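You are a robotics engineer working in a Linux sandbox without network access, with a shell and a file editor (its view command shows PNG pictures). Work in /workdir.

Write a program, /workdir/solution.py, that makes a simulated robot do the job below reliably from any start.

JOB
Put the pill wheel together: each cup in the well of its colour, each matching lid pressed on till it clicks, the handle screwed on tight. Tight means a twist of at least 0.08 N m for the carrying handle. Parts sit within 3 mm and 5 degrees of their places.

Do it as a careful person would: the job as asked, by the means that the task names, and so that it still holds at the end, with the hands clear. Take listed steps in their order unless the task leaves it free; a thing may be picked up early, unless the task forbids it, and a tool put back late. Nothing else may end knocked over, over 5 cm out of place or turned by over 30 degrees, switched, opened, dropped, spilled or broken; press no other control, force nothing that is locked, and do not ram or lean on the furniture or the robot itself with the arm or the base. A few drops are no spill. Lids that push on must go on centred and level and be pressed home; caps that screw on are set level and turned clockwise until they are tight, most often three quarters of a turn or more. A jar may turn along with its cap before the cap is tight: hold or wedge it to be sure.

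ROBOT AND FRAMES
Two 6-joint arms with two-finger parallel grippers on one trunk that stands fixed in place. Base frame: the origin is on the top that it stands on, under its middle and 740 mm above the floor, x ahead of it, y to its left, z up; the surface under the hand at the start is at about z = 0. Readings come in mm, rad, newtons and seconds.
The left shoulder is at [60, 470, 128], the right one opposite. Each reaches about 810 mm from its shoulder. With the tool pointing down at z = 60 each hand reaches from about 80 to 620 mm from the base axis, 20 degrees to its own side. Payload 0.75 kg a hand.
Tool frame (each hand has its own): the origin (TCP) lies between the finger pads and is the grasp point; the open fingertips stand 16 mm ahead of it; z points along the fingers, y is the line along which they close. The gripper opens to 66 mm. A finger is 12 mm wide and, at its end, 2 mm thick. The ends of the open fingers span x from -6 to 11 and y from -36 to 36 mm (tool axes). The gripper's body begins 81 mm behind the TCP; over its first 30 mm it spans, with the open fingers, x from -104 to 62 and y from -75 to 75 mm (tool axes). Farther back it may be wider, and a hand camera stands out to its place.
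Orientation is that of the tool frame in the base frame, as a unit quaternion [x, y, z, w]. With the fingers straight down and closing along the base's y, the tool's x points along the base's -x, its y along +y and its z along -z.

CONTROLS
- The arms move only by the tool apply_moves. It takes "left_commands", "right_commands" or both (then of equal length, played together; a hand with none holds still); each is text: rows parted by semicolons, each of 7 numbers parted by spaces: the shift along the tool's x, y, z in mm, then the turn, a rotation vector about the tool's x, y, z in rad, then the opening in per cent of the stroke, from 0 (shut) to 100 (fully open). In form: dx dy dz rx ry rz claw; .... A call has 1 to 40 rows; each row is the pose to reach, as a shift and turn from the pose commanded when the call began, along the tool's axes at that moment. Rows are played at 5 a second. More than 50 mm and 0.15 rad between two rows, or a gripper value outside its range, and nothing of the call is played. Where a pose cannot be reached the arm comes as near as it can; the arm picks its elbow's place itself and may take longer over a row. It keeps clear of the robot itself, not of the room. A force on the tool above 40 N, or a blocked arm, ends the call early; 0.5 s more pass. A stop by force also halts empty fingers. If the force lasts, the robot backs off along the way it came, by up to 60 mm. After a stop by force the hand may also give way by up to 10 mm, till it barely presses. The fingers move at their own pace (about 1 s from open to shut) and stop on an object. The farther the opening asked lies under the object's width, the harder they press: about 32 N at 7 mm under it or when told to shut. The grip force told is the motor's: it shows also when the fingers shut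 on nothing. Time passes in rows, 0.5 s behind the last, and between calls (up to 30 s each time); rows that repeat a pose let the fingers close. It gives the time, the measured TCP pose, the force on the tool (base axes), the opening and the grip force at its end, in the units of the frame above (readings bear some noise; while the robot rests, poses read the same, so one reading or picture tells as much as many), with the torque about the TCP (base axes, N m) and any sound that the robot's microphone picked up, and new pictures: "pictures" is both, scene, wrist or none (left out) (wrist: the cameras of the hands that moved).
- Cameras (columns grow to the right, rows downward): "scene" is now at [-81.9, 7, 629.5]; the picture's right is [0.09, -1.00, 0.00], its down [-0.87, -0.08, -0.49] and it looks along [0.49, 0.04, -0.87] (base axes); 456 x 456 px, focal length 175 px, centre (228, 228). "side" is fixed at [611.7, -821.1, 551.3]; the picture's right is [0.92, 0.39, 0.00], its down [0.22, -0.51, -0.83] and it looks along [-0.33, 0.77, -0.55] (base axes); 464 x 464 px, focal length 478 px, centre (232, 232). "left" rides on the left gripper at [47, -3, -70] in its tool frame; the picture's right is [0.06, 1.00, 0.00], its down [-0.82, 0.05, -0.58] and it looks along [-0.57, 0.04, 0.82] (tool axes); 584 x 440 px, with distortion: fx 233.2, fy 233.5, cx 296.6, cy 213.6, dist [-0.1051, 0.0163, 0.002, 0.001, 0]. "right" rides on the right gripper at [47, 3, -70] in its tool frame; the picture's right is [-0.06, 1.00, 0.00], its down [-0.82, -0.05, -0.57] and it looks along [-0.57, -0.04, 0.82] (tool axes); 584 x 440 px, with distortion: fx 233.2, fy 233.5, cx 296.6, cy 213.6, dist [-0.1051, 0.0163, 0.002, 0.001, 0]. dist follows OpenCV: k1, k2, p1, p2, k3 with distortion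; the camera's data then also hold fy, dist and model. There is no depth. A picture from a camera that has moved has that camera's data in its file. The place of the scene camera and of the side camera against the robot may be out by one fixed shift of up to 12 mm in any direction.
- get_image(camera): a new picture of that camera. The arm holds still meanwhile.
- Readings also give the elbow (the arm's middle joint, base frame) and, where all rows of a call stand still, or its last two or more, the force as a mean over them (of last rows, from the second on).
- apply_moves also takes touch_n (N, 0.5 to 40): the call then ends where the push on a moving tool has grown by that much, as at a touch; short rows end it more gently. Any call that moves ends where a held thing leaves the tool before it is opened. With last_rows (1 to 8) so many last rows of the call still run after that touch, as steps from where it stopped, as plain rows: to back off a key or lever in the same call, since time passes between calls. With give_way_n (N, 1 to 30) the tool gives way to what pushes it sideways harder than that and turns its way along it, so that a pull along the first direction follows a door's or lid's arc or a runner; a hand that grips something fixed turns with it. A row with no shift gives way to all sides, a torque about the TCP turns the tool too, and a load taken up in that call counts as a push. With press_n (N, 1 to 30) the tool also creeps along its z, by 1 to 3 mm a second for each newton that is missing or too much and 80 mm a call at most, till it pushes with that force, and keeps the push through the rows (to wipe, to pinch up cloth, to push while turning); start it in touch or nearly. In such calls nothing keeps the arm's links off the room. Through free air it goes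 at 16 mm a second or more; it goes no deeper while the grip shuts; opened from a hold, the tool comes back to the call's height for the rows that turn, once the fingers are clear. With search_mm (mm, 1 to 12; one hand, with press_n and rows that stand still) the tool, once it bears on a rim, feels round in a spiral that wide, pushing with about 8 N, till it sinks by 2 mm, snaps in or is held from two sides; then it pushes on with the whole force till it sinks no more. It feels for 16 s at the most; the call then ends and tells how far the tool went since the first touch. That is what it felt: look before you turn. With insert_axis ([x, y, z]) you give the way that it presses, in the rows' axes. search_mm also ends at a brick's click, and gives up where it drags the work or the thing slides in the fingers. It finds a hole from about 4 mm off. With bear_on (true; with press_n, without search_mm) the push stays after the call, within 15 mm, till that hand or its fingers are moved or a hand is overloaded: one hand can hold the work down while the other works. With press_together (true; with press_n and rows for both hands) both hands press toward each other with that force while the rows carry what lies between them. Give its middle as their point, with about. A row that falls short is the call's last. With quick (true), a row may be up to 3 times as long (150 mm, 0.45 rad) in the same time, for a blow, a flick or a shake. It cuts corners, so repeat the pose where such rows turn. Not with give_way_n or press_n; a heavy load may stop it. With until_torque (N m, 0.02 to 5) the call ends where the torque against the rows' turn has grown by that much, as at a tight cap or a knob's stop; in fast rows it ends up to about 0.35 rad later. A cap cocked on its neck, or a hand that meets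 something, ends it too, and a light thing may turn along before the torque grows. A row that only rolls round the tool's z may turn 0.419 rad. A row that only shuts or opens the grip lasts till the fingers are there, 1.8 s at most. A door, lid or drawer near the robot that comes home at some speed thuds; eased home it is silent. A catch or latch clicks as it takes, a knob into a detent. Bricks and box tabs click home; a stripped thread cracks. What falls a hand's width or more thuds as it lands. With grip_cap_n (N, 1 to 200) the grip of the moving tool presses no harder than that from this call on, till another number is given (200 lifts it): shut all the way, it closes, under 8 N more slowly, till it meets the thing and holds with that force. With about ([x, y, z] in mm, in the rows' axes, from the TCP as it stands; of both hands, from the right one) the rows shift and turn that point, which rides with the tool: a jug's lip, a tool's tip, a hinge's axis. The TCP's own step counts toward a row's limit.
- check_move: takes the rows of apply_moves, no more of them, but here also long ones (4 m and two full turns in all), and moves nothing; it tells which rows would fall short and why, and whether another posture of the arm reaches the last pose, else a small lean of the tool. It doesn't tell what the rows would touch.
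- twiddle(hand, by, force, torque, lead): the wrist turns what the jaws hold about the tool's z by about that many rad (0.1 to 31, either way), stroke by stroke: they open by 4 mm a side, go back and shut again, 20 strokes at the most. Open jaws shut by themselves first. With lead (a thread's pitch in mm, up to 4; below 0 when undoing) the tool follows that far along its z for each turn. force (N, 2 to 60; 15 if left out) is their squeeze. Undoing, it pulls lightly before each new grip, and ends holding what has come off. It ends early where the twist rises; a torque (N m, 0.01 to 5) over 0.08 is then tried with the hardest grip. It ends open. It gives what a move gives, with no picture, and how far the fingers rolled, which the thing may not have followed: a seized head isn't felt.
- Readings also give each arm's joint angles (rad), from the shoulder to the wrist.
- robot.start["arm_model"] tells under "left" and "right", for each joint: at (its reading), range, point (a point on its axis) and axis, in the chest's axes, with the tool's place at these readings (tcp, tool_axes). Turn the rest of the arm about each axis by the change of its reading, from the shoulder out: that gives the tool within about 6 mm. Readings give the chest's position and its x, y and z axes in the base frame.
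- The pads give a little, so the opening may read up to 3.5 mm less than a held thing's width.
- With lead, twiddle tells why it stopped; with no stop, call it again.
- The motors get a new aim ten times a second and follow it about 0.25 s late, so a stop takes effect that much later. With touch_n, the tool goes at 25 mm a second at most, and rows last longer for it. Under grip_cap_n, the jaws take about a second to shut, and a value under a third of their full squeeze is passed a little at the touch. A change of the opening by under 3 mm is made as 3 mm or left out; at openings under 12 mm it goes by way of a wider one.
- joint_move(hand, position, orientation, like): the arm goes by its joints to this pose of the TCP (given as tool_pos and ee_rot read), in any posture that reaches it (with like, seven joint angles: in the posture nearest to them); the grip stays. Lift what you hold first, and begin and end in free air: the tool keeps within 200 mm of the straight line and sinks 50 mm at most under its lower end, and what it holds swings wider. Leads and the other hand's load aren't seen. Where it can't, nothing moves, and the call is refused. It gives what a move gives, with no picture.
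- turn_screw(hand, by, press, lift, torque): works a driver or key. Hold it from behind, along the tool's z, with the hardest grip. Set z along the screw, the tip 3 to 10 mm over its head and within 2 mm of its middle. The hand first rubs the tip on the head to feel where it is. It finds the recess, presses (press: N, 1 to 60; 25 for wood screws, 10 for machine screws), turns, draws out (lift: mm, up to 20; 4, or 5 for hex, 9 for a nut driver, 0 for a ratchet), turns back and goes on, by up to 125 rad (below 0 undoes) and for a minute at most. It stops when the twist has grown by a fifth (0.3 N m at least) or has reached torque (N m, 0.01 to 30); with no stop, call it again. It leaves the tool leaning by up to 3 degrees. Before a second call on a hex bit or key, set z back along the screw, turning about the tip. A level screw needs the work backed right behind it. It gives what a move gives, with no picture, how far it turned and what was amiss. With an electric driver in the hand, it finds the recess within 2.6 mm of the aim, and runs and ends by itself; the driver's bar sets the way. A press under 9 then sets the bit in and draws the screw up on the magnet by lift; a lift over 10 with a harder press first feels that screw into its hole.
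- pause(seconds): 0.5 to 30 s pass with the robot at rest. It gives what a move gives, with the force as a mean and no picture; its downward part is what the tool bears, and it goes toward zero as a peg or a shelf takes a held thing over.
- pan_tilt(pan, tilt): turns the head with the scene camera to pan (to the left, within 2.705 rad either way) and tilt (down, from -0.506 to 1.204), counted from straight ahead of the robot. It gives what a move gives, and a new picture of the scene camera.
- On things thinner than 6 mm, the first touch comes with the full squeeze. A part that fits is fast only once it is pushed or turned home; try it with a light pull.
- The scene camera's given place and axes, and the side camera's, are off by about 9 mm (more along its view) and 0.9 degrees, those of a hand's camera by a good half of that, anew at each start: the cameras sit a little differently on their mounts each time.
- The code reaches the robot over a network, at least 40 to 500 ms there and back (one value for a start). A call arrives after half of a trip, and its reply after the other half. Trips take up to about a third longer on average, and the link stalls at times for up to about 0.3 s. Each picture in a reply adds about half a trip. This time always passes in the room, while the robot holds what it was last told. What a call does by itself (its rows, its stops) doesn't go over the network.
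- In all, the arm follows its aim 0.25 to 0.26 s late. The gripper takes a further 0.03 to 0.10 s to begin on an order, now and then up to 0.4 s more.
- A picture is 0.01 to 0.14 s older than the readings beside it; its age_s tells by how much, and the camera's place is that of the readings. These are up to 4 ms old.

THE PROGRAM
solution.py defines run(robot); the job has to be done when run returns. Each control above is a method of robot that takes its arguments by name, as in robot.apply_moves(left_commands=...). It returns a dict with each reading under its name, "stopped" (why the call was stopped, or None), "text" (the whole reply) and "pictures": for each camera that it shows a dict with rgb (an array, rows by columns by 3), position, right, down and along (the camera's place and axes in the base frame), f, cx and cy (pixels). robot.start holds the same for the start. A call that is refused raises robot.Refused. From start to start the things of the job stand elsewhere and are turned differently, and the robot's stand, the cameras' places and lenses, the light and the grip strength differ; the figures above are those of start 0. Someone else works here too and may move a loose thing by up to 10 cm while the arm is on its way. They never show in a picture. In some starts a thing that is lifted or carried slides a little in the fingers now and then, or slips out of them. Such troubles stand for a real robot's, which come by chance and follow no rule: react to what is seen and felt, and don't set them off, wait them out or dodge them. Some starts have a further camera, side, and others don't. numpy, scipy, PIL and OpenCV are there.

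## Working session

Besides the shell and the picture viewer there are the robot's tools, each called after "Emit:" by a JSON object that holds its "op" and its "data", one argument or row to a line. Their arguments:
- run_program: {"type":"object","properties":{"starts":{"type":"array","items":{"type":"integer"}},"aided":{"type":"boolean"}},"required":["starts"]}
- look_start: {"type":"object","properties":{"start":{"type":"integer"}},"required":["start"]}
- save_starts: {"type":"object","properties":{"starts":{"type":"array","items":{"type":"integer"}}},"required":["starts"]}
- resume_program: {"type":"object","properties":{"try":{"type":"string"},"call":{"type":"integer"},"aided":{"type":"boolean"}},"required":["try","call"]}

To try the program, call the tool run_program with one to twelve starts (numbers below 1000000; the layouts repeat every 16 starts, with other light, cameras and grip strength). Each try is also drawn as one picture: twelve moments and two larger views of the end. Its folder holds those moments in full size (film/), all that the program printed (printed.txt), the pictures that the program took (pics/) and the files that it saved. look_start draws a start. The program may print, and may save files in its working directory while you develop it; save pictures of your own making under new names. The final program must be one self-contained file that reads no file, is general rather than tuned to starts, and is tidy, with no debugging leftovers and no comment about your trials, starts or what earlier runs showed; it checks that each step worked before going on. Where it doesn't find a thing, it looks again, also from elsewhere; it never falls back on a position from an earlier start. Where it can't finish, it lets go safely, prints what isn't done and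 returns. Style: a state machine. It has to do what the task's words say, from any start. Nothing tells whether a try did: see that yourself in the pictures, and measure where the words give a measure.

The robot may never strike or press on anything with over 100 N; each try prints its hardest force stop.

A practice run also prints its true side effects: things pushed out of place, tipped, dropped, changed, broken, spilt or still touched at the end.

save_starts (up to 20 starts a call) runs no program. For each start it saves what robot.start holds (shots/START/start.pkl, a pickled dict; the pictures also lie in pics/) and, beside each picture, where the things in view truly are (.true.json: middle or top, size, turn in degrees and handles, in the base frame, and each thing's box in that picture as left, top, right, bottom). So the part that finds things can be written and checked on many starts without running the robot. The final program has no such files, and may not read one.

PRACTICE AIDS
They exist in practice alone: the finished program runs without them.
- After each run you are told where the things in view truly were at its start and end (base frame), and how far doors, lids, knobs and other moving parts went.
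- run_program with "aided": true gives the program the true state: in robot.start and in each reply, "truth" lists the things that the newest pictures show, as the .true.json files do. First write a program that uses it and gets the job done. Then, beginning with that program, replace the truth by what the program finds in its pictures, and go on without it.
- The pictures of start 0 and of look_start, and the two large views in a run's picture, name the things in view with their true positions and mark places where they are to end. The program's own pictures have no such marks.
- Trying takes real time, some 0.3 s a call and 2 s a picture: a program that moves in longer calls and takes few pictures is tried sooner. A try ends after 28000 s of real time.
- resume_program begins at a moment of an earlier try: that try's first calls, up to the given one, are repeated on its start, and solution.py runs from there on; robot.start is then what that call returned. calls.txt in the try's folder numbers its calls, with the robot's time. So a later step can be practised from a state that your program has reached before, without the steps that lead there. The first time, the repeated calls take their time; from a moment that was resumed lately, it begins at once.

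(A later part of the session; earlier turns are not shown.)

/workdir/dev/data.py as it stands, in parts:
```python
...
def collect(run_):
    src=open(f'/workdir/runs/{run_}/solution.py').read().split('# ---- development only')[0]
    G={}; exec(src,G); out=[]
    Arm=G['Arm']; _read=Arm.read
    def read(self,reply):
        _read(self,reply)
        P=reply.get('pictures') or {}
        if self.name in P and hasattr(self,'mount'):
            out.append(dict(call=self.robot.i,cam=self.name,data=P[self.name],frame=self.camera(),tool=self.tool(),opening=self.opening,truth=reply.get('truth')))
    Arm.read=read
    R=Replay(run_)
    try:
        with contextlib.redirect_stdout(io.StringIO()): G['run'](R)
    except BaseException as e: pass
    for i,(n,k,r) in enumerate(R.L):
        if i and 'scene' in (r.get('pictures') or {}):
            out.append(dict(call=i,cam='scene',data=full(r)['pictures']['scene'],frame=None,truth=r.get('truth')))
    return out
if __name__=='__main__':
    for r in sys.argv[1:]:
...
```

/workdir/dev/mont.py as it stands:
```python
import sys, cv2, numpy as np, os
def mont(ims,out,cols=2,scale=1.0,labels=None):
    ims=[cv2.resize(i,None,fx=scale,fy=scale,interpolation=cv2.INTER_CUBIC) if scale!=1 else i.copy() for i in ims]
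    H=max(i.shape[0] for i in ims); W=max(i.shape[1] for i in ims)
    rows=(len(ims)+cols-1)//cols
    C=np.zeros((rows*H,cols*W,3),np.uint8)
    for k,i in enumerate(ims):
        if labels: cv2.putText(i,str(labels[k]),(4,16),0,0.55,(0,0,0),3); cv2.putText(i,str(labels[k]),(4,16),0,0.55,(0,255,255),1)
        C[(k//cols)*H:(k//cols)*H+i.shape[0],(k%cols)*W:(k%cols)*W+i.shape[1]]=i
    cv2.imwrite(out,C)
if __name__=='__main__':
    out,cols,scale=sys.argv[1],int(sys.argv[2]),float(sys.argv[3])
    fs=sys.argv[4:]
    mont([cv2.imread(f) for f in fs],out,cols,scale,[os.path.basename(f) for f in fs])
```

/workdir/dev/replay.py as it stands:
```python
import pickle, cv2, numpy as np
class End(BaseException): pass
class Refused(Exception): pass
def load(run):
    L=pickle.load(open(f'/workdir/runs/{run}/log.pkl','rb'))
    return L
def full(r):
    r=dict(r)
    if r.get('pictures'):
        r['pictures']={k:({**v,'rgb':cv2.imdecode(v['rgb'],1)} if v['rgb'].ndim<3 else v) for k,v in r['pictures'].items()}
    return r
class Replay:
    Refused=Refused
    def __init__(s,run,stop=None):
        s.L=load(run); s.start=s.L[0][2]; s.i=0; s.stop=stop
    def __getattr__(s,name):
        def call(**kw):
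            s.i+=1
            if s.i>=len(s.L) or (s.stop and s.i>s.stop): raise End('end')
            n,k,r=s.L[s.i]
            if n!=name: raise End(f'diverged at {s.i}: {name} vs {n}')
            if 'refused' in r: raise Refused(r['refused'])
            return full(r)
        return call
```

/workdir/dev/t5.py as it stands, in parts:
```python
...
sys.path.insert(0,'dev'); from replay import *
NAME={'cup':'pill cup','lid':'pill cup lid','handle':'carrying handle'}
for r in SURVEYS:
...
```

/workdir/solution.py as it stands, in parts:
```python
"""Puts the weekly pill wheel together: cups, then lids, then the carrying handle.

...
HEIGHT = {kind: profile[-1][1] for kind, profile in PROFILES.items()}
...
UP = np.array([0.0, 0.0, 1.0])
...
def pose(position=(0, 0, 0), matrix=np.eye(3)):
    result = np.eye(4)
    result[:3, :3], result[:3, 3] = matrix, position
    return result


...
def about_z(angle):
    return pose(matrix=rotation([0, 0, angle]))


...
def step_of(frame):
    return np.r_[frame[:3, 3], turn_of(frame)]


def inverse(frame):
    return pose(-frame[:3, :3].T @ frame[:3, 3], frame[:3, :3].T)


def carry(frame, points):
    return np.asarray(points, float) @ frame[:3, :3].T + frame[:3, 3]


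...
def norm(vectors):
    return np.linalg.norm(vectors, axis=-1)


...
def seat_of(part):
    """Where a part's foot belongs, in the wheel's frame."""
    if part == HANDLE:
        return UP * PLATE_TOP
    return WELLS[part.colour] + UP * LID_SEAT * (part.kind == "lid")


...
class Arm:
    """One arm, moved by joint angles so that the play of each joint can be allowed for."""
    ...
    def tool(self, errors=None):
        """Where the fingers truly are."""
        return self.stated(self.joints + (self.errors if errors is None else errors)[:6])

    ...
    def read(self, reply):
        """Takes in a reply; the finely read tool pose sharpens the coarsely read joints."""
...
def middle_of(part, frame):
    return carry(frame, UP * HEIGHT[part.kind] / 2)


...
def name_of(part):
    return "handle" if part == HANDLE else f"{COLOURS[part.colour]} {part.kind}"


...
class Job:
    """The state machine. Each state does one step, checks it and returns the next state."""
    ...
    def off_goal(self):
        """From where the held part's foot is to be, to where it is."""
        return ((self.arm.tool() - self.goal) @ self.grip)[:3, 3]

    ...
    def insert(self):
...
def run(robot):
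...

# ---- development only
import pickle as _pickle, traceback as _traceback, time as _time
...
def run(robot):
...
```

```bash
cd /workdir && cat > dev/diag.py <<'EOF'
"""diag.py RUN first last : replay and print what the program believed against the truth"""
import sys; sys.path.insert(0,'dev')
from replay import *
run_=sys.argv[1]; first=int(sys.argv[2]); last=int(sys.argv[3])
src=open(f'runs/{run_}/solution.py').read().split('# ---- development only')[0]
exec(src)
np.set_printoptions(precision=1,suppress=True,linewidth=200,floatmode='fixed')
R=Replay(run_,last); J=[None]
def out(s):
    if R.i>=first: sys.stderr.write(s+'\n')
_i=Job.__init__
def init(self,r): J[0]=self; _i(self,r)
Job.__init__=init
NAME={'cup':'pill cup','lid':'pill cup lid','handle':'carrying handle'}
def truth(reply,part,near):
    ts=[t for t in reply.get('truth') or [] if t['name']==(NAME[part.kind] if part else 'pill wheel')]
    return min(ts,key=lambda t:norm(np.array(t['centre'])-near)) if ts else None
_p=Arm.play
def play(self,commands,*a,**k):
    r=_p(self,commands,*a,**k); j=J[0]
    s='%3d %s n%2d tool %s F %s op %.1f'%(R.i,self.name[0],len(commands),self.tool()[:3,3],self.force,self.opening)
    if j.held and j.goal is not None:
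        f=self.tool()@j.grip
        s+=' off %s tilt %s'%(j.off_goal(),np.degrees(f[:2,2]))
        t=truth(self.reply,j.part,middle_of(j.part,f)); w=truth(self.reply,None,np.zeros(3))
        if t and w:
            W=pose([*w['centre'][:2],0])@about_z(np.radians(w['turn']-90) if 'turn' in w else 0)
            s+=' TRUE mid-seat %s est-true %s'%(np.array(t['centre'])-carry(W,seat_of(j.part)+UP*HEIGHT[j.part.kind]/2),middle_of(j.part,f)-t['centre'])
    if self.reply.get('heard'): s+=' heard %s'%self.reply['heard']
    out(s+' '+(r or '')); return r
Arm.play=play
_f=fit_outline
def fit_outline(picture,guess,prior,bodies,reaches,ground=None):
    f=_f(picture,guess,prior,bodies,reaches,ground); st=step_of(inverse(guess)@f.frame)
    out('       fit %s r%d sup %.2f n %d step %s %s'%('wheel' if len(bodies)>1 else 'part',reaches[0],f.support,f.count,st[:3],np.degrees(st[3:])))
    return f
for n in "prepare calibrate survey search approach grasp lift back_off set_down put_aside deliver insert press release screw tighten next_stroke regrip recover finish inspect tamp verify".split():
    if hasattr(Job,n):
        def mk(n,o):
            def st(self): out('== %s %s'%(n,self.part and name_of(self.part))); return o(self)
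            st.__name__=n; return st
        setattr(Job,n,mk(n,getattr(Job,n)))
if __name__=='__main__':
    try: run(R)
    except BaseException as e: print(repr(e))
EOF
python3 - <<'EOF'
import pickle
L=pickle.load(open('/workdir/runs/016_start0/log.pkl','rb'))
print(L[20][2]['truth'][:2])
EOF
```

```text
[{'name': 'pill wheel', 'centre': [326.0, -21.0, 11.0], 'size': [210.0, 210.0, 21.0], 'yaw': 100.0, 'tilt': 0, 'foot_top_z': [0.0, 21.0]}, {'name': 'pill cup', 'centre': [386.0, -1.0, 92.0], 'size': [36.0, 36.0, 40.0], 'yaw': -107.0, 'tilt': 1, 'foot_top_z': [71.0, 112.0]}]
```

```bash
cd /workdir && sed -i "s/np.radians(w\['turn'\]-90) if 'turn' in w else 0/np.radians(w['yaw']-90)/" dev/diag.py && sed -i "s/middle_of(j.part,f)-t\['centre'\])/middle_of(j.part,f)-t['centre'])+' tt %s W %s %s'%(t['tilt'],w['centre'][:2],w['yaw'])/" dev/diag.py && python3 dev/diag.py 016_start0 14 66 2>&1
```

```text
 14 l n17 tool [183.7 205.7 106.8] F [ 1.5 -1.5  1.5] op 58.1 
== grasp red cup
 15 l n 3 tool [191.0 188.0  83.1] F [-1.5  2.1  0.2] op 58.1 
 16 l n 4 tool [191.0 186.0  68.8] F [0.0 0.3 2.0] op 58.1 
       fit part r14 sup 1.00 n 77 step [ 0.2 -0.9 -0.9] [-0.1 -0.1 -0.0]
 17 l n 8 tool [190.8 184.5  38.5] F [1.0 0.1 3.1] op 58.1 
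       fit part r14 sup 0.99 n 93 step [ 0.0 -0.1  0.1] [0.1 0.0 0.0]
 18 l n 4 tool [190.9 184.9  36.9] F [-1.2  0.7  2.5] op 35.0 
       fit part r4 sup 1.00 n 67 step [ 0.2 -0.1  0.2] [-1.1 -0.3 -0.0]
== lift red cup
 19 l n 6 tool [190.5 186.1 105.8] F [ 0.3 -0.3 -2.9] op 35.0 off [-1.3  1.5 67.2] tilt [-0.2  1.1] TRUE mid-seat [-204.0  193.5   60.0] est-true [ 3.7  1.7 -0.8] tt 0 W [326.0, -21.0] 100.0 
       fit part r4 sup 1.00 n 67 step [ 0.0 -0.0 -0.0] [0.3 0.3 0.0]
== deliver red cup
 20 l n14 tool [390.2   1.2 108.2] F [-2.6  5.6 -1.1] op 35.0 off [-3.5  8.5 61.6] tilt [-0.2 -0.1] TRUE mid-seat [-5.0  8.5 63.0] est-true [ 4.6  2.0 -1.4] tt 1 W [326.0, -21.0] 100.0 
       fit part r4 sup 0.85 n 57 step [ 0.0 -0.2 -0.2] [ 0.2 -0.0 -0.0]
       fit wheel r12 sup 0.90 n 539 step [ 0.2 -0.3 -0.1] [-0.1 -0.1 -0.1]
== insert red cup
 21 l n 4 tool [395.8  -6.4  96.6] F [-3.0  5.8 -0.3] op 35.0 off [ 2.0  0.7 49.7] tilt [-0.4 -0.0] TRUE mid-seat [ 1.0  0.5 51.0] est-true [ 4.4  2.0 -1.3] tt 1 W [326.0, -21.0] 100.0 
 22 l n 7 tool [395.6  -7.4  69.2] F [0.3 0.1 2.0] op 35.0 off [ 1.7 -0.4 22.3] tilt [-0.1  0.0] TRUE mid-seat [ 1.0 -0.5 23.0] est-true [ 4.1  2.0 -0.6] tt 0 W [326.0, -21.0] 100.0 
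       fit part r4 sup 0.82 n 55 step [-0.1  0.2  0.3] [-0.7 -0.3 -0.0]
       fit wheel r12 sup 0.87 n 480 step [-0.1 -0.1  0.0] [-0.1  0.0 -0.1]
 23 l n 4 tool [395.1  -7.9  67.4] F [-1.7  3.8 -0.2] op 35.0 off [ 1.0 -0.6 20.8] tilt [-0.3  0.5] TRUE mid-seat [ 0.0 -0.5 22.0] est-true [ 4.2  1.9 -1.2] tt 1 W [326.0, -21.0] 100.0 
 24 l n 4 tool [394.6  -7.5  65.3] F [-3.1  4.5  0.4] op 35.0 off [ 0.4  0.0 18.6] tilt [-0.1  0.2] TRUE mid-seat [ 0.0  0.5 20.0] est-true [ 3.7  1.5 -1.4] tt 1 W [326.0, -21.0] 100.0 
 25 l n 6 tool [394.2  -7.5  55.7] F [-0.1 -0.7  1.8] op 35.0 off [0.1 0.1 9.1] tilt [-0.3  0.1] TRUE mid-seat [-1.0 -0.5 10.0] est-true [ 4.3  2.5 -0.9] tt 1 W [326.0, -21.0] 100.0 
 26 l n 4 tool [393.9  -8.2  49.8] F [ 1.3 -1.2  1.5] op 35.0 off [-0.4 -0.9  3.2] tilt [-0.0  0.5] TRUE mid-seat [-1.0 -0.5  4.0] est-true [ 4.0  1.7 -0.9] tt 1 W [326.0, -21.0] 100.0 
 27 l n 3 tool [394.4  -7.4  47.9] F [-0.3  1.2  0.8] op 35.0 off [0.2 0.1 1.3] tilt [-0.2  0.2] TRUE mid-seat [ 0.0 -0.5  2.0] est-true [ 3.5  2.5 -0.7] tt 1 W [326.0, -21.0] 100.0 
 28 l n 4 tool [394.6  -8.4  46.0] F [-2.5  4.5  1.9] op 35.0 off [ 0.4 -0.9 -0.7] tilt [-0.2  0.2] TRUE mid-seat [ 0.0 -0.5  0.0] est-true [ 3.7  1.6 -0.7] tt 1 W [326.0, -21.0] 100.0 
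== release red cup
 29 l n 4 tool [394.6  -8.7  44.7] F [-2.4  2.3  0.6] op 47.9 off [ 0.4 -1.2 -1.9] tilt [-0.1  0.3] TRUE mid-seat [-1.0 -0.5  0.0] est-true [ 4.7  1.3 -1.9] tt 0 W [326.0, -21.0] 100.0 
 30 l n 8 tool [390.9   0.3 113.3] F [ 0.2  0.0 -1.7] op 47.9 
       fit wheel r12 sup 0.92 n 568 step [ 0.1 -0.0 -0.2] [-0.0  0.0  0.0]
== approach orange cup
 31 l n 9 tool [320.9 175.9  96.7] F [ 3.2 -4.4 -0.7] op 58.1 
== grasp orange cup
 32 l n 3 tool [316.7 183.4  80.1] F [ 3.4 -4.1  0.4] op 58.1 
 33 l n 3 tool [317.4 183.3  66.8] F [ 0.0 -0.4  1.0] op 58.1 
       fit part r14 sup 1.00 n 62 step [ 0.1 -0.4 -0.7] [-0.2 -0.3  0.0]
 34 l n 8 tool [317.1 182.8  36.7] F [-0.4 -0.5  1.6] op 58.1 
       fit part r14 sup 1.00 n 81 step [ 0.3  0.2 -0.4] [0.1 0.0 0.0]
 35 l n 4 tool [316.1 182.7  35.0] F [ 0.1 -0.7  3.2] op 35.0 
       fit part r4 sup 1.00 n 55 step [-0.0 -0.2 -0.4] [-0.1  0.4  0.0]
== lift orange cup
 36 l n 6 tool [315.6 183.7 103.2] F [-0.5  0.1 -3.0] op 35.0 off [-0.9  0.6 66.8] tilt [ 0.1 -0.0] TRUE mid-seat [-66.5 251.7  59.0] est-true [ 3.2  2.7 -1.3] tt 0 W [326.0, -21.0] 100.0 
       fit part r4 sup 1.00 n 55 step [ 0.0 -0.0 -0.0] [ 0.0  0.0 -0.0]
== deliver orange cup
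 37 l n33 tool [377.0 -48.1 109.0] F [-4.5  7.4 -1.0] op 35.0 off [-0.7  7.4 63.6] tilt [-0.5  0.6] TRUE mid-seat [-1.5  6.7 65.0] est-true [ 4.1  3.0 -1.4] tt 1 W [326.0, -21.0] 100.0 
       fit part r4 sup 0.73 n 40 step [-0.0 -0.1 -0.1] [-0.0  0.1 -0.0]
       fit wheel r12 sup 0.90 n 442 step [-0.0  0.1  0.2] [-0.1 -0.0  0.0]
== insert orange cup
 38 l n 4 tool [377.3 -54.9  95.4] F [-4.7  6.4 -2.3] op 35.0 off [-0.7  1.0 49.5] tilt [-0.1 -0.0] TRUE mid-seat [-1.5  0.7 51.0] est-true [ 4.2  2.4 -1.3] tt 0 W [326.0, -21.0] 100.0 
 39 l n 6 tool [377.0 -55.6  65.7] F [0.1 0.0 1.4] op 35.0 off [-1.1  0.5 19.8] tilt [ 0.2 -0.2] TRUE mid-seat [-1.5 -0.3 22.0] est-true [ 3.9  2.9 -1.9] tt 1 W [326.0, -21.0] 100.0 
       fit part r4 sup 0.52 n 28 step [ 0.4 -1.0 -0.2] [-1.7 -0.6 -0.0]
       fit part r24 sup 0.81 n 48 step [-4.1  3.6  4.0] [5.2 4.7 0.0]
       fit wheel r12 sup 0.92 n 424 step [-0.0 -0.1 -0.0] [ 0.0 -0.1 -0.0]
 40 l n 4 tool [377.1 -55.3  62.4] F [-5.1  7.7 -0.2] op 35.0 off [ 0.3 -0.3 19.6] tilt [-0.2  0.2] TRUE mid-seat [-2.5  1.7 18.0] est-true [6.2 0.0 1.6] tt 7 W [326.0, -21.0] 100.0 
 41 l n 6 tool [378.2 -57.0  53.4] F [0.4 0.3 4.3] op 35.3 off [ 1.5 -2.3 10.7] tilt [-0.2  0.7] TRUE mid-seat [-1.5  0.7 10.0] est-true [ 6.4 -0.8  0.6] tt 13 W [326.0, -21.0] 100.0 
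 42 l n 5 tool [379.1 -59.3  51.4] F [  6.0 -10.2  14.7] op 35.3 off [ 2.7 -5.0  8.8] tilt [-0.8  1.3] TRUE mid-seat [ 0.5 -1.3  8.0] est-true [ 6.4 -1.2  0.8] tt 17 W [325.0, -21.0] 100.0 
 43 l n 5 tool [376.8 -54.4  66.5] F [-4.1  6.3 -1.7] op 35.0 off [ 0.1  0.8 23.7] tilt [-0.4 -0.3] TRUE mid-seat [-1.5  3.7 23.0] est-true [ 6.0 -1.0  0.6] tt 19 W [325.0, -21.0] 100.0 
 44 l n 3 tool [375.8 -55.5  57.6] F [1.2 0.0 2.2] op 35.0 off [-1.3 -0.0 14.7] tilt [ 0.3 -0.5] TRUE mid-seat [-2.5  2.7 14.0] est-true [ 5.8 -0.9  0.7] tt 19 W [325.0, -21.0] 100.0 
       fit part r4 sup 0.57 n 33 step [4.4 0.8 0.2] [-0.9 -7.6  0.0]
       fit part r24 sup 0.67 n 44 step [-4.8  3.6  5.0] [ 2.7  4.3 -0.0]
       fit wheel r12 sup 0.91 n 493 step [ 0.1 -0.2  0.2] [-0.1 -0.1  0.1]
 45 l n 4 tool [377.9 -54.2  61.6] F [ 4.9 -7.8  0.2] op 35.3 off [ 0.3 -0.5 19.3] tilt [-0.0  0.2] TRUE mid-seat [ 0.5  3.7 19.0] est-true [ 4.6 -2.1  0.5] tt 14 W [325.0, -21.0] 100.0 
 46 l n 6 tool [377.2 -54.9  53.4] F [-2.4  4.6  4.0] op 35.0 off [-0.4 -1.3 11.1] tilt [-0.2  0.6] TRUE mid-seat [ 0.5  2.7 10.0] est-true [ 3.9 -1.8  1.4] tt 14 W [325.0, -21.0] 100.0 
 47 l n 5 tool [377.2 -57.9  51.2] F [-0.7 -2.3  7.7] op 35.0 off [-0.2 -4.7  9.0] tilt [-0.6  1.2] TRUE mid-seat [ 0.5 -0.3  9.0] est-true [ 4.0 -2.1  0.2] tt 15 W [325.0, -21.0] 100.0 
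 48 l n 5 tool [378.3 -53.6  75.1] F [ 0.2 -0.4 -2.6] op 35.0 off [ 1.0  0.1 32.8] tilt [-0.6  0.4] TRUE mid-seat [ 1.5  3.7 32.0] est-true [ 4.2 -1.5  1.0] tt 16 W [325.0, -21.0] 100.0 
 49 l n 4 tool [378.7 -52.4  60.4] F [ 0.3 -0.6  1.2] op 35.0 off [ 1.1  1.6 17.9] tilt [-0.1 -0.2] TRUE mid-seat [ 1.5  5.7 18.0] est-true [ 4.5 -2.2  0.2] tt 17 W [325.0, -21.0] 100.0 
       fit part r4 sup 0.60 n 34 step [ 0.1 -2.1 -0.3] [-4.3 -0.4  0.0]
       fit part r24 sup 0.60 n 35 step [-0.7 -2.7 -0.1] [-5.2  0.9  0.0]
       fit wheel r12 sup 0.90 n 506 step [-0.0 -0.1  0.1] [-0.1 -0.1  0.1]
 50 l n 3 tool [377.9 -53.7  62.8] F [ 5.2 -6.2  0.3] op 35.0 off [ 0.6 -0.3 20.7] tilt [-0.4  0.3] TRUE mid-seat [ 0.5  3.7 20.0] est-true [ 4.7 -1.9  1.0] tt 12 W [325.0, -21.0] 100.0 
 51 l n 7 tool [378.4 -54.9  52.5] F [ 1.0 -3.6  8.1] op 35.0 off [ 0.9 -1.7 10.5] tilt [-0.2  0.7] TRUE mid-seat [ 0.5  1.7 11.0] est-true [ 4.1 -1.2 -0.3] tt 14 W [326.0, -21.0] 100.0 
 52 l n 5 tool [377.5 -56.8  50.8] F [-2.4 -0.2  6.2] op 35.0 off [ 0.2 -3.9  8.8] tilt [-0.6  1.0] TRUE mid-seat [-0.5 -0.3  9.0] est-true [ 4.3 -1.3  0.1] tt 14 W [326.0, -21.0] 100.0 
 53 l n 5 tool [378.2 -53.1  72.6] F [ 1.2  0.3 -2.2] op 35.0 off [ 0.9  0.3 30.5] tilt [-0.5  0.2] TRUE mid-seat [ 0.5  3.7 31.0] est-true [ 4.0 -1.4 -0.3] tt 15 W [326.0, -21.0] 100.0 
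 54 l n 3 tool [378.1 -53.1  62.4] F [ 0.4 -1.5  1.1] op 35.0 off [ 0.8  0.3 20.3] tilt [-0.3  0.2] TRUE mid-seat [-0.5  3.7 21.0] est-true [ 4.9 -1.4 -0.5] tt 15 W [326.0, -21.0] 100.0 
       fit part r4 sup 0.50 n 29 step [ 0.7 -1.1 -0.5] [-2.1 -1.3 -0.0]
       fit part r24 sup 0.85 n 51 step [-1.3  4.0  1.3] [6.0 1.6 0.0]
       fit wheel r12 sup 0.90 n 428 step [-0.0 -0.2  0.0] [-0.0 -0.0  0.0]
 55 l n 3 tool [376.7 -53.8  61.0] F [-4.5  7.5 -0.9] op 35.0 off [-0.5 -1.0 19.1] tilt [-0.2  0.3] TRUE mid-seat [-1.5  4.7 18.0] est-true [ 4.6 -3.8  1.2] tt 21 W [326.0, -21.0] 100.0 
 56 l n 3 tool [376.7 -53.2  61.7] F [-0.8  1.8  0.2] op 35.0 off [-0.6 -0.2 19.8] tilt [-0.1  0.0] TRUE mid-seat [-1.5  5.7 19.0] est-true [ 4.5 -4.1  0.8] tt 21 W [326.0, -21.0] 100.0 
 57 l n 6 tool [377.4 -53.6  53.5] F [ 0.1 -0.6  3.6] op 35.0 off [ 0.1 -0.8 11.7] tilt [-0.0  0.2] TRUE mid-seat [-0.5  4.7 11.0] est-true [ 4.3 -3.6  0.7] tt 21 W [326.0, -21.0] 100.0 
 58 l n 5 tool [377.4 -53.6  72.5] F [-0.3  0.3 -2.3] op 35.0 off [ 0.1 -0.7 30.6] tilt [-0.0  0.2] TRUE mid-seat [-0.5  4.7 30.0] est-true [ 4.3 -3.5  0.7] tt 21 W [326.0, -21.0] 100.0 
 59 l n 5 tool [378.0 -54.2 109.7] F [ 0.2  0.4 -2.2] op 35.0 off [ 0.9 -1.6 67.9] tilt [-0.3  0.6] TRUE mid-seat [-0.5  3.7 67.0] est-true [ 4.9 -3.3  0.9] tt 21 W [326.0, -21.0] 100.0 
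== put_aside orange cup
== set_down orange cup
 60 l n16 tool [154.6  10.5 103.7] F [ 1.0 -6.1 -0.8] op 35.0 off [ 5.9  5.6 70.8] tilt [-0.2 -0.2] TRUE mid-seat [-228.5   70.7   61.0] est-true [-1.1 -0.4  0.8] tt 22 W [326.0, -21.0] 100.0 
       fit part r4 sup 1.00 n 57 step [ 1.7 -3.3 -1.4] [-4.9 -2.7 -0.0]
 61 l n12 tool [148.3   4.8  41.4] F [ 0.9 -0.9  2.1] op 35.0 off [-0.0  0.2  7.8] tilt [-0.0 -0.5] TRUE mid-seat [-235.5   64.7   -1.0] est-true [-0.1  0.1 -0.2] tt 16 W [326.0, -21.0] 100.0 
 62 l n 3 tool [148.2   5.0  37.9] F [-0.7 -0.2  1.6] op 35.0 off [-0.2  0.2  4.4] tilt [ 0.0 -0.0] TRUE mid-seat [-235.5   64.7   -5.0] est-true [-0.1  0.2  0.4] tt 16 W [326.0, -21.0] 100.0 
 63 l n 3 tool [148.4   5.1  37.1] F [ 0.5  2.1 10.8] op 35.0 off [-0.1  0.1  3.6] tilt [0.3 0.2] TRUE mid-seat [-235.5   64.7   -5.0] est-true [-0.0  0.2 -0.4] tt 15 W [326.0, -21.0] 100.0 
 64 l n 4 tool [148.3   5.5  32.5] F [-0.6  1.4  1.5] op 47.9 off [-0.3  0.8 -1.0] tilt [ 0.4 -0.2] TRUE mid-seat [-228.5   70.7   -9.0] est-true [-7.1 -5.3 -1.0] tt 0 W [326.0, -21.0] 100.0 
 65 l n 8 tool [157.0  11.0 103.5] F [ 0.2 -0.3 -2.1] op 47.9 
== approach orange cup
 66 l n26 tool [358.1 474.4 254.1] F [ 2.9 -0.3  1.0] op 47.9 
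End('end')
```

```bash
cd /workdir && cat > dev/show.py <<'EOF'
"""show.py RUN out cols scale call... : pictures of these calls (centre crop if scale>1)"""
import sys; sys.path.insert(0,'dev')
from replay import *
from mont import mont
L=load(sys.argv[1]); ims=[];lab=[]; z=float(sys.argv[4])
for c in map(int,sys.argv[5:]):
    for k,v in (full(L[c][2]).get('pictures') or {}).items():
        im=v['rgb'][...,::-1].copy()
        if z>1 and k!='scene':
            h,w=int(220/z),int(292/z); cy=int(np.clip(215,h,440-h)); im=im[cy-h:cy+h,292-w:292+w]
        ims.append(np.ascontiguousarray(im)); lab.append(f'{c} {k}')
mont(ims,sys.argv[2],int(sys.argv[3]),z,lab)
EOF
python3 dev/show.py 016_start0 dev/a.png 3 2 36 37 39 297 298 324 
```

```text
(no output)
```

View /workdir/dev/a.png

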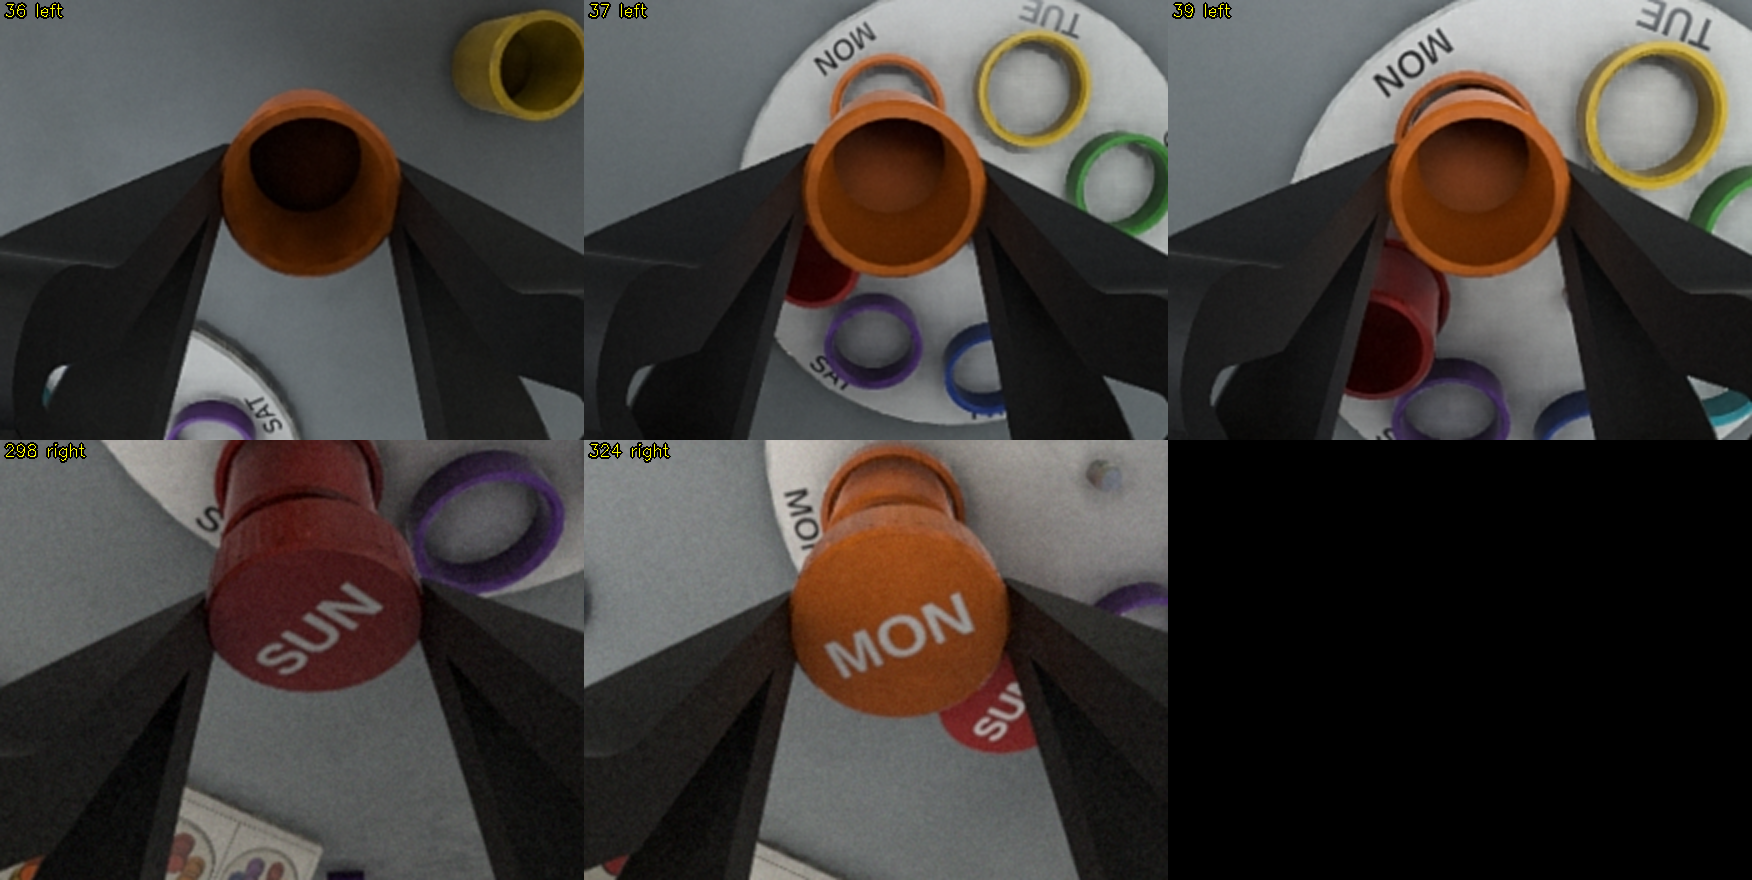

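```bash
cd /workdir && python3 dev/diag.py 016_start0 223 232 2>&1 | cut -c1-215; echo ......; python3 dev/diag.py 016_start0 282 318 2>&1 | cut -c1-215
```

```text
223 l n13 tool [366.0  36.2 109.4] F [-3.8  5.5 -0.9] op 35.0 off [ 0.5 -1.1 61.9] tilt [0.0 0.2] TRUE mid-seat [-0.6 -1.0 63.0] est-true [ 5.9  2.4 -1.1] tt 1 W [326.0, -21.0] 100.0 
       fit part r4 sup 0.66 n 41 step [ 0.1 -0.1 -0.1] [ 0.0 -0.1 -0.0]
       fit part r24 sup 0.66 n 41 step [ 0.1 -0.1 -0.1] [ 0.1 -0.1 -0.0]
       fit wheel r12 sup 0.87 n 386 step [ 0.4  0.3 -0.2] [-0.2 -0.0 -0.2]
== insert purple cup
224 l n 3 tool [365.3  37.0  95.1] F [ 0.6 -1.4  2.2] op 35.0 off [-0.6 -0.6 47.9] tilt [0.0 0.1] TRUE mid-seat [-0.6  0.0 49.0] est-true [ 5.3  2.2 -1.5] tt 1 W [326.0, -21.0] 100.0 
225 l n 6 tool [365.0  36.8  69.4] F [ 1.3 -1.6  1.6] op 35.0 off [-0.7 -0.9 22.2] tilt [-0.2  0.4] TRUE mid-seat [-0.6 -1.0 23.0] est-true [ 5.1  2.9 -1.3] tt 1 W [326.0, -21.0] 100.0 
       fit part r4 sup 0.42 n 26 step [0.2 0.4 0.4] [ 0.3 -0.9  0.0]
       fit part r24 sup 0.66 n 47 step [-2.3  9.8  6.4] [15.8 -1.3  0.0]
       fit wheel r12 sup 0.84 n 333 step [-0.0  0.4 -0.5] [-0.2  0.1 -0.2]
226 l n 8 tool [368.4  39.1  62.7] F [ 3.2 -4.9 -0.5] op 35.0 off [ 0.1  0.0 19.9] tilt [0.3 0.2] TRUE mid-seat [ 5.4 -2.0 16.0] est-true [-0.3  4.8  3.2] tt 15 W [326.0, -21.0] 100.0 
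227 l n 6 tool [368.2  37.5  57.9] F [-1.7  2.7 11.6] op 35.3 off [ 0.2 -2.0 15.0] tilt [-0.3  0.9] TRUE mid-seat [ 5.4 -4.0 12.0] est-true [-0.4  5.0  2.3] tt 14 W [326.0, -21.0] 100.0 
228 l n 4 tool [367.5  39.3  71.6] F [-0.2 -0.4 -3.1] op 35.3 off [-0.6  0.2 28.8] tilt [0.1 0.2] TRUE mid-seat [ 3.4 -2.0 25.0] est-true [0.8 5.0 3.1] tt 14 W [326.0, -21.0] 100.0 
229 l n 3 tool [367.9  40.2  62.3] F [-0.4  1.0  1.2] op 35.3 off [-0.1  1.2 19.5] tilt [-0.2 -0.0] TRUE mid-seat [ 4.4 -1.0 16.0] est-true [0.3 4.9 2.8] tt 14 W [326.0, -21.0] 100.0 
       fit part r4 sup 0.29 n 21 step [-1.5  0.0  0.6] [ 0.5  3.4 -0.0]
       fit part r24 sup 0.48 n 40 step [-2.6 10.7  6.8] [ 7.8 -1.1 -0.0]
       fit wheel r12 sup 0.78 n 252 step [ 0.4  0.4 -0.5] [-0.3 -0.1 -0.1]
230 l n 6 tool [367.9  40.2  98.6] F [ 0.9  0.1 -3.6] op 35.3 off [-9.3  7.6 62.5] tilt [ 4.0 -6.6] TRUE mid-seat [ 4.4 -1.0 53.0] est-true [-7.2  9.1  8.6] tt 14 W [326.0, -21.0] 100.0 
== put_aside purple cup
== set_down purple cup
231 l n 8 tool [383.9 188.0 100.9] F [ 3.5 -2.3 -0.7] op 35.3 off [-8.7 10.9 71.5] tilt [-0.2 -0.1] TRUE mid-seat [ 22.4 145.0  55.0] est-true [-8.8  8.9  7.5] tt 21 W [326.0, -21.0] 100.0 
       fit part r4 sup 0.22 n 18 step [-1.5 -0.7  0.1] [ 0.5  2.6 -0.0]
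       fit part r24 sup 1.00 n 63 step [  5.3 -21.5  -6.6] [-22.3   0.3  -0.0]
232 l n12 tool [383.7 177.3  47.0] F [ 0.6 -0.5  1.2] op 35.3 off [-0.2 -1.1  9.7] tilt [0.0 0.0] TRUE mid-seat [ 17.4 139.0   1.0] est-true [ 4.8  2.9 -0.3] tt 1 W [326.0, -21.0] 100.0 
End('end')
......
282 l n13 tool [363.6  47.9  97.7] F [-2.9  5.4 -0.9] op 35.0 off [-11.6  -2.4  62.9] tilt [0.0 0.0] TRUE mid-seat [ 3.4  8.0 53.0] est-true [-10.2  -7.7   9.9] tt 19 W [326.0, -21.0] 100.0 
       fit part r4 sup 0.24 n 20 step [ 2.2  0.7 -0.5] [ 1.5 -3.7 -0.0]
       fit part r24 sup 0.40 n 29 step [  2.3 -12.4  -3.2] [-21.5   7.8  -0.0]
       fit wheel r12 sup 0.84 n 272 step [ 0.1 -0.2 -0.3] [0.1 0.1 0.0]
== insert purple cup
283 l n 4 tool [376.2  50.8  84.2] F [-1.5  2.1  1.1] op 35.0 off [ 0.9  0.6 49.9] tilt [0.1 0.1] TRUE mid-seat [16.4 10.0 40.0] est-true [-10.6  -6.9   9.5] tt 19 W [326.0, -21.0] 100.0 
284 l n 7 tool [376.5  49.3  59.9] F [-0.7 -0.2 10.0] op 35.0 off [ 1.3 -0.9 25.6] tilt [-0.2  0.2] TRUE mid-seat [16.4  9.0 15.0] est-true [-10.3  -7.3  10.2] tt 18 W [326.0, -21.0] 100.0 
       fit part r4 sup 0.22 n 19 step [ 0.7  0.7 -0.1] [ 2.1 -1.0 -0.0]
       fit part r24 sup 0.46 n 52 step [-4.1 13.8  7.1] [ 5.8 -6.1 -0.0]
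       fit wheel r12 sup 0.87 n 222 step [-0.1 -0.4 -0.3] [-0.0  0.2  0.0]
285 l n 5 tool [376.1  48.8  87.0] F [ 0.5 -0.7 -2.6] op 35.0 off [-13.1  -4.0  59.9] tilt [ 5.2 -6.2] TRUE mid-seat [16.4  8.0 42.0] est-true [-23.0 -11.9  17.3] tt 18 W [326.0, -21.0] 100.0 
== put_aside purple cup
== back_off purple cup
286 l n 4 tool [376.4  48.4  89.7] F [-0.3 -0.1 -2.2] op 47.9 off [-12.8  -4.5  62.5] tilt [ 5.3 -6.3] TRUE mid-seat [-56.6   3.0   0.0] est-true [50.3 -7.4 61.9] tt 0 W [326.0, -21.0] 100.0 
287 l n 6 tool [363.8  47.1 124.1] F [-0.2 -1.0 -2.6] op 47.9 
== survey purple cup
288 l n24 tool [358.2 474.7 253.3] F [4.2 0.2 1.4] op 47.9 
== approach red lid
290 r n13 tool [ 588.4 -373.6   83.1] F [-4.5 -1.4 -0.2] op 57.7 
== grasp red lid
291 r n 3 tool [ 585.5 -349.9   67.0] F [ 0.3 -0.1  1.6] op 57.7 
292 r n 5 tool [ 584.6 -350.4   42.0] F [1.5 0.5 1.8] op 57.7 
       fit part r14 sup 1.00 n 85 step [-0.7 -0.4  0.8] [-0.1  0.2  0.0]
293 r n 6 tool [ 583.9 -350.4   22.0] F [1.6 1.2 1.2] op 57.7 
       fit part r14 sup 0.99 n 93 step [ 0.2 -0.3 -0.2] [-0.1 -0.1  0.0]
294 r n 4 tool [ 583.4 -349.4   21.6] F [-0.1 -0.1  2.9] op 41.3 
       fit part r4 sup 0.96 n 70 step [-0.2 -0.0  0.3] [-0.2  0.3 -0.0]
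== lift red lid
295 r n 6 tool [ 582.6 -349.8   91.1] F [ 0.0 -0.6 -2.4] op 41.3 off [-1.3  1.1 70.0] tilt [0.7 0.6] TRUE mid-seat [ 186.0 -342.5   29.5] est-true [5.5 2.2 0.9] tt 0 W [326.0, -21.0] 100.0 
       fit part r4 sup 1.00 n 72 step [ 0.1  0.0 -0.2] [-0.1 -0.1  0.0]
== deliver red lid
296 r n17 tool [389.6 -16.8  89.9] F [-3.1 -4.6  0.0] op 41.3 off [-6.4 -9.7 29.1] tilt [ 0.4 -0.1] TRUE mid-seat [-7.0 -9.5 29.5] est-true [ 5.4  2.5 -0.4] tt 1 W [326.0, -21.0] 100.0 
       fit part r4 sup 0.64 n 46 step [ 0.1  0.0 -0.3] [ 0.5 -0.9 -0.0]
       fit part r24 sup 0.64 n 46 step [ 0.1  0.0 -0.3] [ 0.8 -1.1  0.0]
       fit wheel r12 sup 0.78 n 282 step [ 0.3  0.1 -0.1] [-0.0  0.1 -0.1]
== insert red lid
297 r n 3 tool [395.6  -6.9  86.4] F [-3.3 -4.9 -0.3] op 41.3 off [-0.6  0.0 25.4] tilt [ 0.2 -0.3] TRUE mid-seat [-1.0 -0.5 25.5] est-true [ 5.5  3.2 -0.2] tt 1 W [326.0, -21.0] 100.0 
298 r n 3 tool [394.6  -5.5  77.6] F [1.2 1.0 1.6] op 41.3 off [-1.6  1.3 16.6] tilt [ 0.1 -0.2] TRUE mid-seat [-2.0  1.5 17.5] est-true [ 5.5  2.5 -1.0] tt 1 W [326.0, -21.0] 100.0 
       fit part r4 sup 0.62 n 45 step [-0.0 -0.1 -0.1] [ 1.5 -0.9  0.0]
       fit part r24 sup 0.62 n 45 step [-0.0 -0.1 -0.1] [ 1.6 -0.9 -0.0]
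       fit wheel r12 sup 0.77 n 284 step [ 0.4  0.0 -0.1] [-0.1  0.1 -0.1]
299 r n 3 tool [395.9  -5.7  75.8] F [-3.3 -6.1 -0.6] op 41.3 off [-0.2  0.3 14.8] tilt [0.2 0.1] TRUE mid-seat [ 0.0  0.5 15.5] est-true [ 4.9  2.6 -0.9] tt 2 W [326.0, -21.0] 100.0 
300 r n 5 tool [395.7  -5.6  67.0] F [ 0.7 -0.6  0.6] op 41.3 off [-0.4  0.4  6.0] tilt [0.0 0.1] TRUE mid-seat [-1.0  0.5  6.5] est-true [ 5.7  2.6 -0.6] tt 2 W [326.0, -21.0] 100.0 
301 r n 3 tool [396.1  -5.3  67.2] F [ 0.0 -0.2  5.8] op 41.3 off [0.2 0.7 6.2] tilt [-0.1 -0.0] TRUE mid-seat [0.0 1.5 6.5] est-true [ 5.2  2.0 -0.5] tt 2 W [326.0, -21.0] 100.0 
302 r n 5 tool [396.0  -5.5  88.2] F [-0.1  0.5 -2.8] op 41.3 off [ 0.1  0.6 27.2] tilt [-0.2 -0.0] TRUE mid-seat [ 0.0  0.5 27.5] est-true [ 5.1  2.8 -0.5] tt 2 W [326.0, -21.0] 100.0 
303 r n 3 tool [395.0  -5.8  79.3] F [0.9 1.1 1.7] op 41.3 off [-1.1  0.2 18.3] tilt [0.1 0.2] TRUE mid-seat [-1.0  0.5 19.5] est-true [ 5.0  2.5 -1.4] tt 2 W [326.0, -21.0] 100.0 
       fit part r4 sup 0.69 n 50 step [-0.2  0.0  0.3] [-1.4  0.9  0.0]
       fit part r24 sup 0.69 n 50 step [-0.2 -0.0  0.4] [-1.5  1.0  0.0]
       fit wheel r12 sup 0.77 n 283 step [ 0.2 -0.1 -0.3] [-0.2  0.1 -0.1]
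304 r n 4 tool [397.1  -6.1  78.2] F [4.5 6.1 0.3] op 41.3 off [ 1.1  0.5 17.6] tilt [-0.3  0.2] TRUE mid-seat [ 1.0  0.5 17.5] est-true [ 5.0  2.6 -0.2] tt 1 W [326.0, -21.0] 100.0 
305 r n 4 tool [397.5  -7.3  74.6] F [4.4 5.2 0.1] op 41.3 off [ 1.5 -0.7 14.0] tilt [-0.4  0.2] TRUE mid-seat [ 1.0 -0.5 14.5] est-true [ 5.4  2.4 -0.8] tt 1 W [326.0, -21.0] 100.0 
306 r n 3 tool [395.6  -8.4  73.7] F [ 1.8  2.3 -0.9] op 41.3 off [-0.6 -1.9 13.2] tilt [0.2 0.4] TRUE mid-seat [-1.0 -1.5 13.5] est-true [ 5.4  2.3 -0.6] tt 1 W [326.0, -21.0] 100.0 
307 r n 5 tool [396.9  -6.6  67.5] F [-0.4  0.3  3.3] op 41.3 off [0.9 0.0 6.9] tilt [-0.1  0.1] TRUE mid-seat [1.0 0.5 7.5] est-true [ 4.8  2.1 -0.9] tt 1 W [326.0, -21.0] 100.0 
308 r n 4 tool [396.5  -6.9  63.2] F [0.4 0.1 1.8] op 41.3 off [ 0.4 -0.4  2.6] tilt [0.0 0.3] TRUE mid-seat [ 0.0 -0.5  2.5] est-true [ 5.3  2.7 -0.2] tt 1 W [326.0, -21.0] 100.0 
309 r n 3 tool [396.5  -6.7  61.8] F [-0.1 -1.0  2.7] op 41.3 off [ 0.4 -0.1  1.2] tilt [0.1 0.2] TRUE mid-seat [0.0 0.5 1.5] est-true [ 5.3  2.0 -0.6] tt 1 W [326.0, -21.0] 100.0 
310 r n 4 tool [396.7  -5.6  61.4] F [ 0.8 -0.1 11.1] op 41.3 off [0.6 1.1 0.8] tilt [-0.1 -0.1] TRUE mid-seat [1.0 1.5 0.5] est-true [4.5 2.2 0.0] tt 1 W [326.0, -21.0] 100.0 
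== press red lid
311 r n 2 tool [396.5  -5.8  61.4] F [ 2.1  1.6 13.7] op 41.3 off [0.5 1.0 0.8] tilt [-0.1 -0.4] TRUE mid-seat [1.0 0.5 0.5] est-true [ 4.4  3.0 -0.0] tt 0 W [326.0, -21.0] 100.0 
312 r n 2 tool [396.4  -6.0  61.2] F [ 2.1  0.7 15.0] op 41.3 off [0.2 0.8 0.7] tilt [ 0.2 -0.5] TRUE mid-seat [0.0 0.5 0.5] est-true [ 5.2  2.9 -0.1] tt 1 W [326.0, -21.0] 100.0 
313 r n 2 tool [396.0  -6.5  61.1] F [ 0.5  2.1 16.7] op 41.3 off [-0.2  0.3  0.5] tilt [ 0.2 -0.4] TRUE mid-seat [0.0 0.5 0.5] est-true [ 4.8  2.3 -0.3] tt 1 W [326.0, -21.0] 100.0 
314 r n 2 tool [395.7  -7.2  60.3] F [ 4.8  4.3 19.1] op 41.3 off [-0.5 -0.5 -0.3] tilt [ 0.4 -0.4] TRUE mid-seat [ 0.0 -0.5 -0.5] est-true [ 4.4  2.6 -0.1] tt 1 W [326.0, -21.0] 100.0 heard snap 
315 r n 1 tool [395.6  -6.9  60.4] F [-4.7 -3.9  5.2] op 41.3 off [-0.6 -0.2 -0.2] tilt [ 0.1 -0.2] TRUE mid-seat [-1.0 -0.5 -0.5] est-true [5.4 2.9 0.0] tt 0 W [326.0, -21.0] 100.0 
== release red lid
316 r n 4 tool [395.1  -7.3  55.9] F [-1.3 -0.4  0.1] op 54.2 off [-1.1 -0.7 -4.7] tilt [0.5 0.1] TRUE mid-seat [0.0 0.5 0.5] est-true [ 3.8  1.4 -5.5] tt 0 W [326.0, -21.0] 100.0 
317 r n 8 tool [389.4 -15.0 128.0] F [-0.4 -0.1 -2.2] op 54.2 
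       fit wheel r12 sup 0.82 n 319 step [ 0.4  0.1 -0.2] [-0.1 -0.1 -0.0]
== approach orange lid
318 r n13 tool [ 139.6 -120.7   82.2] F [ 1.7  2.8 -0.3] op 58.4 
== grasp orange lid
End('end')
```

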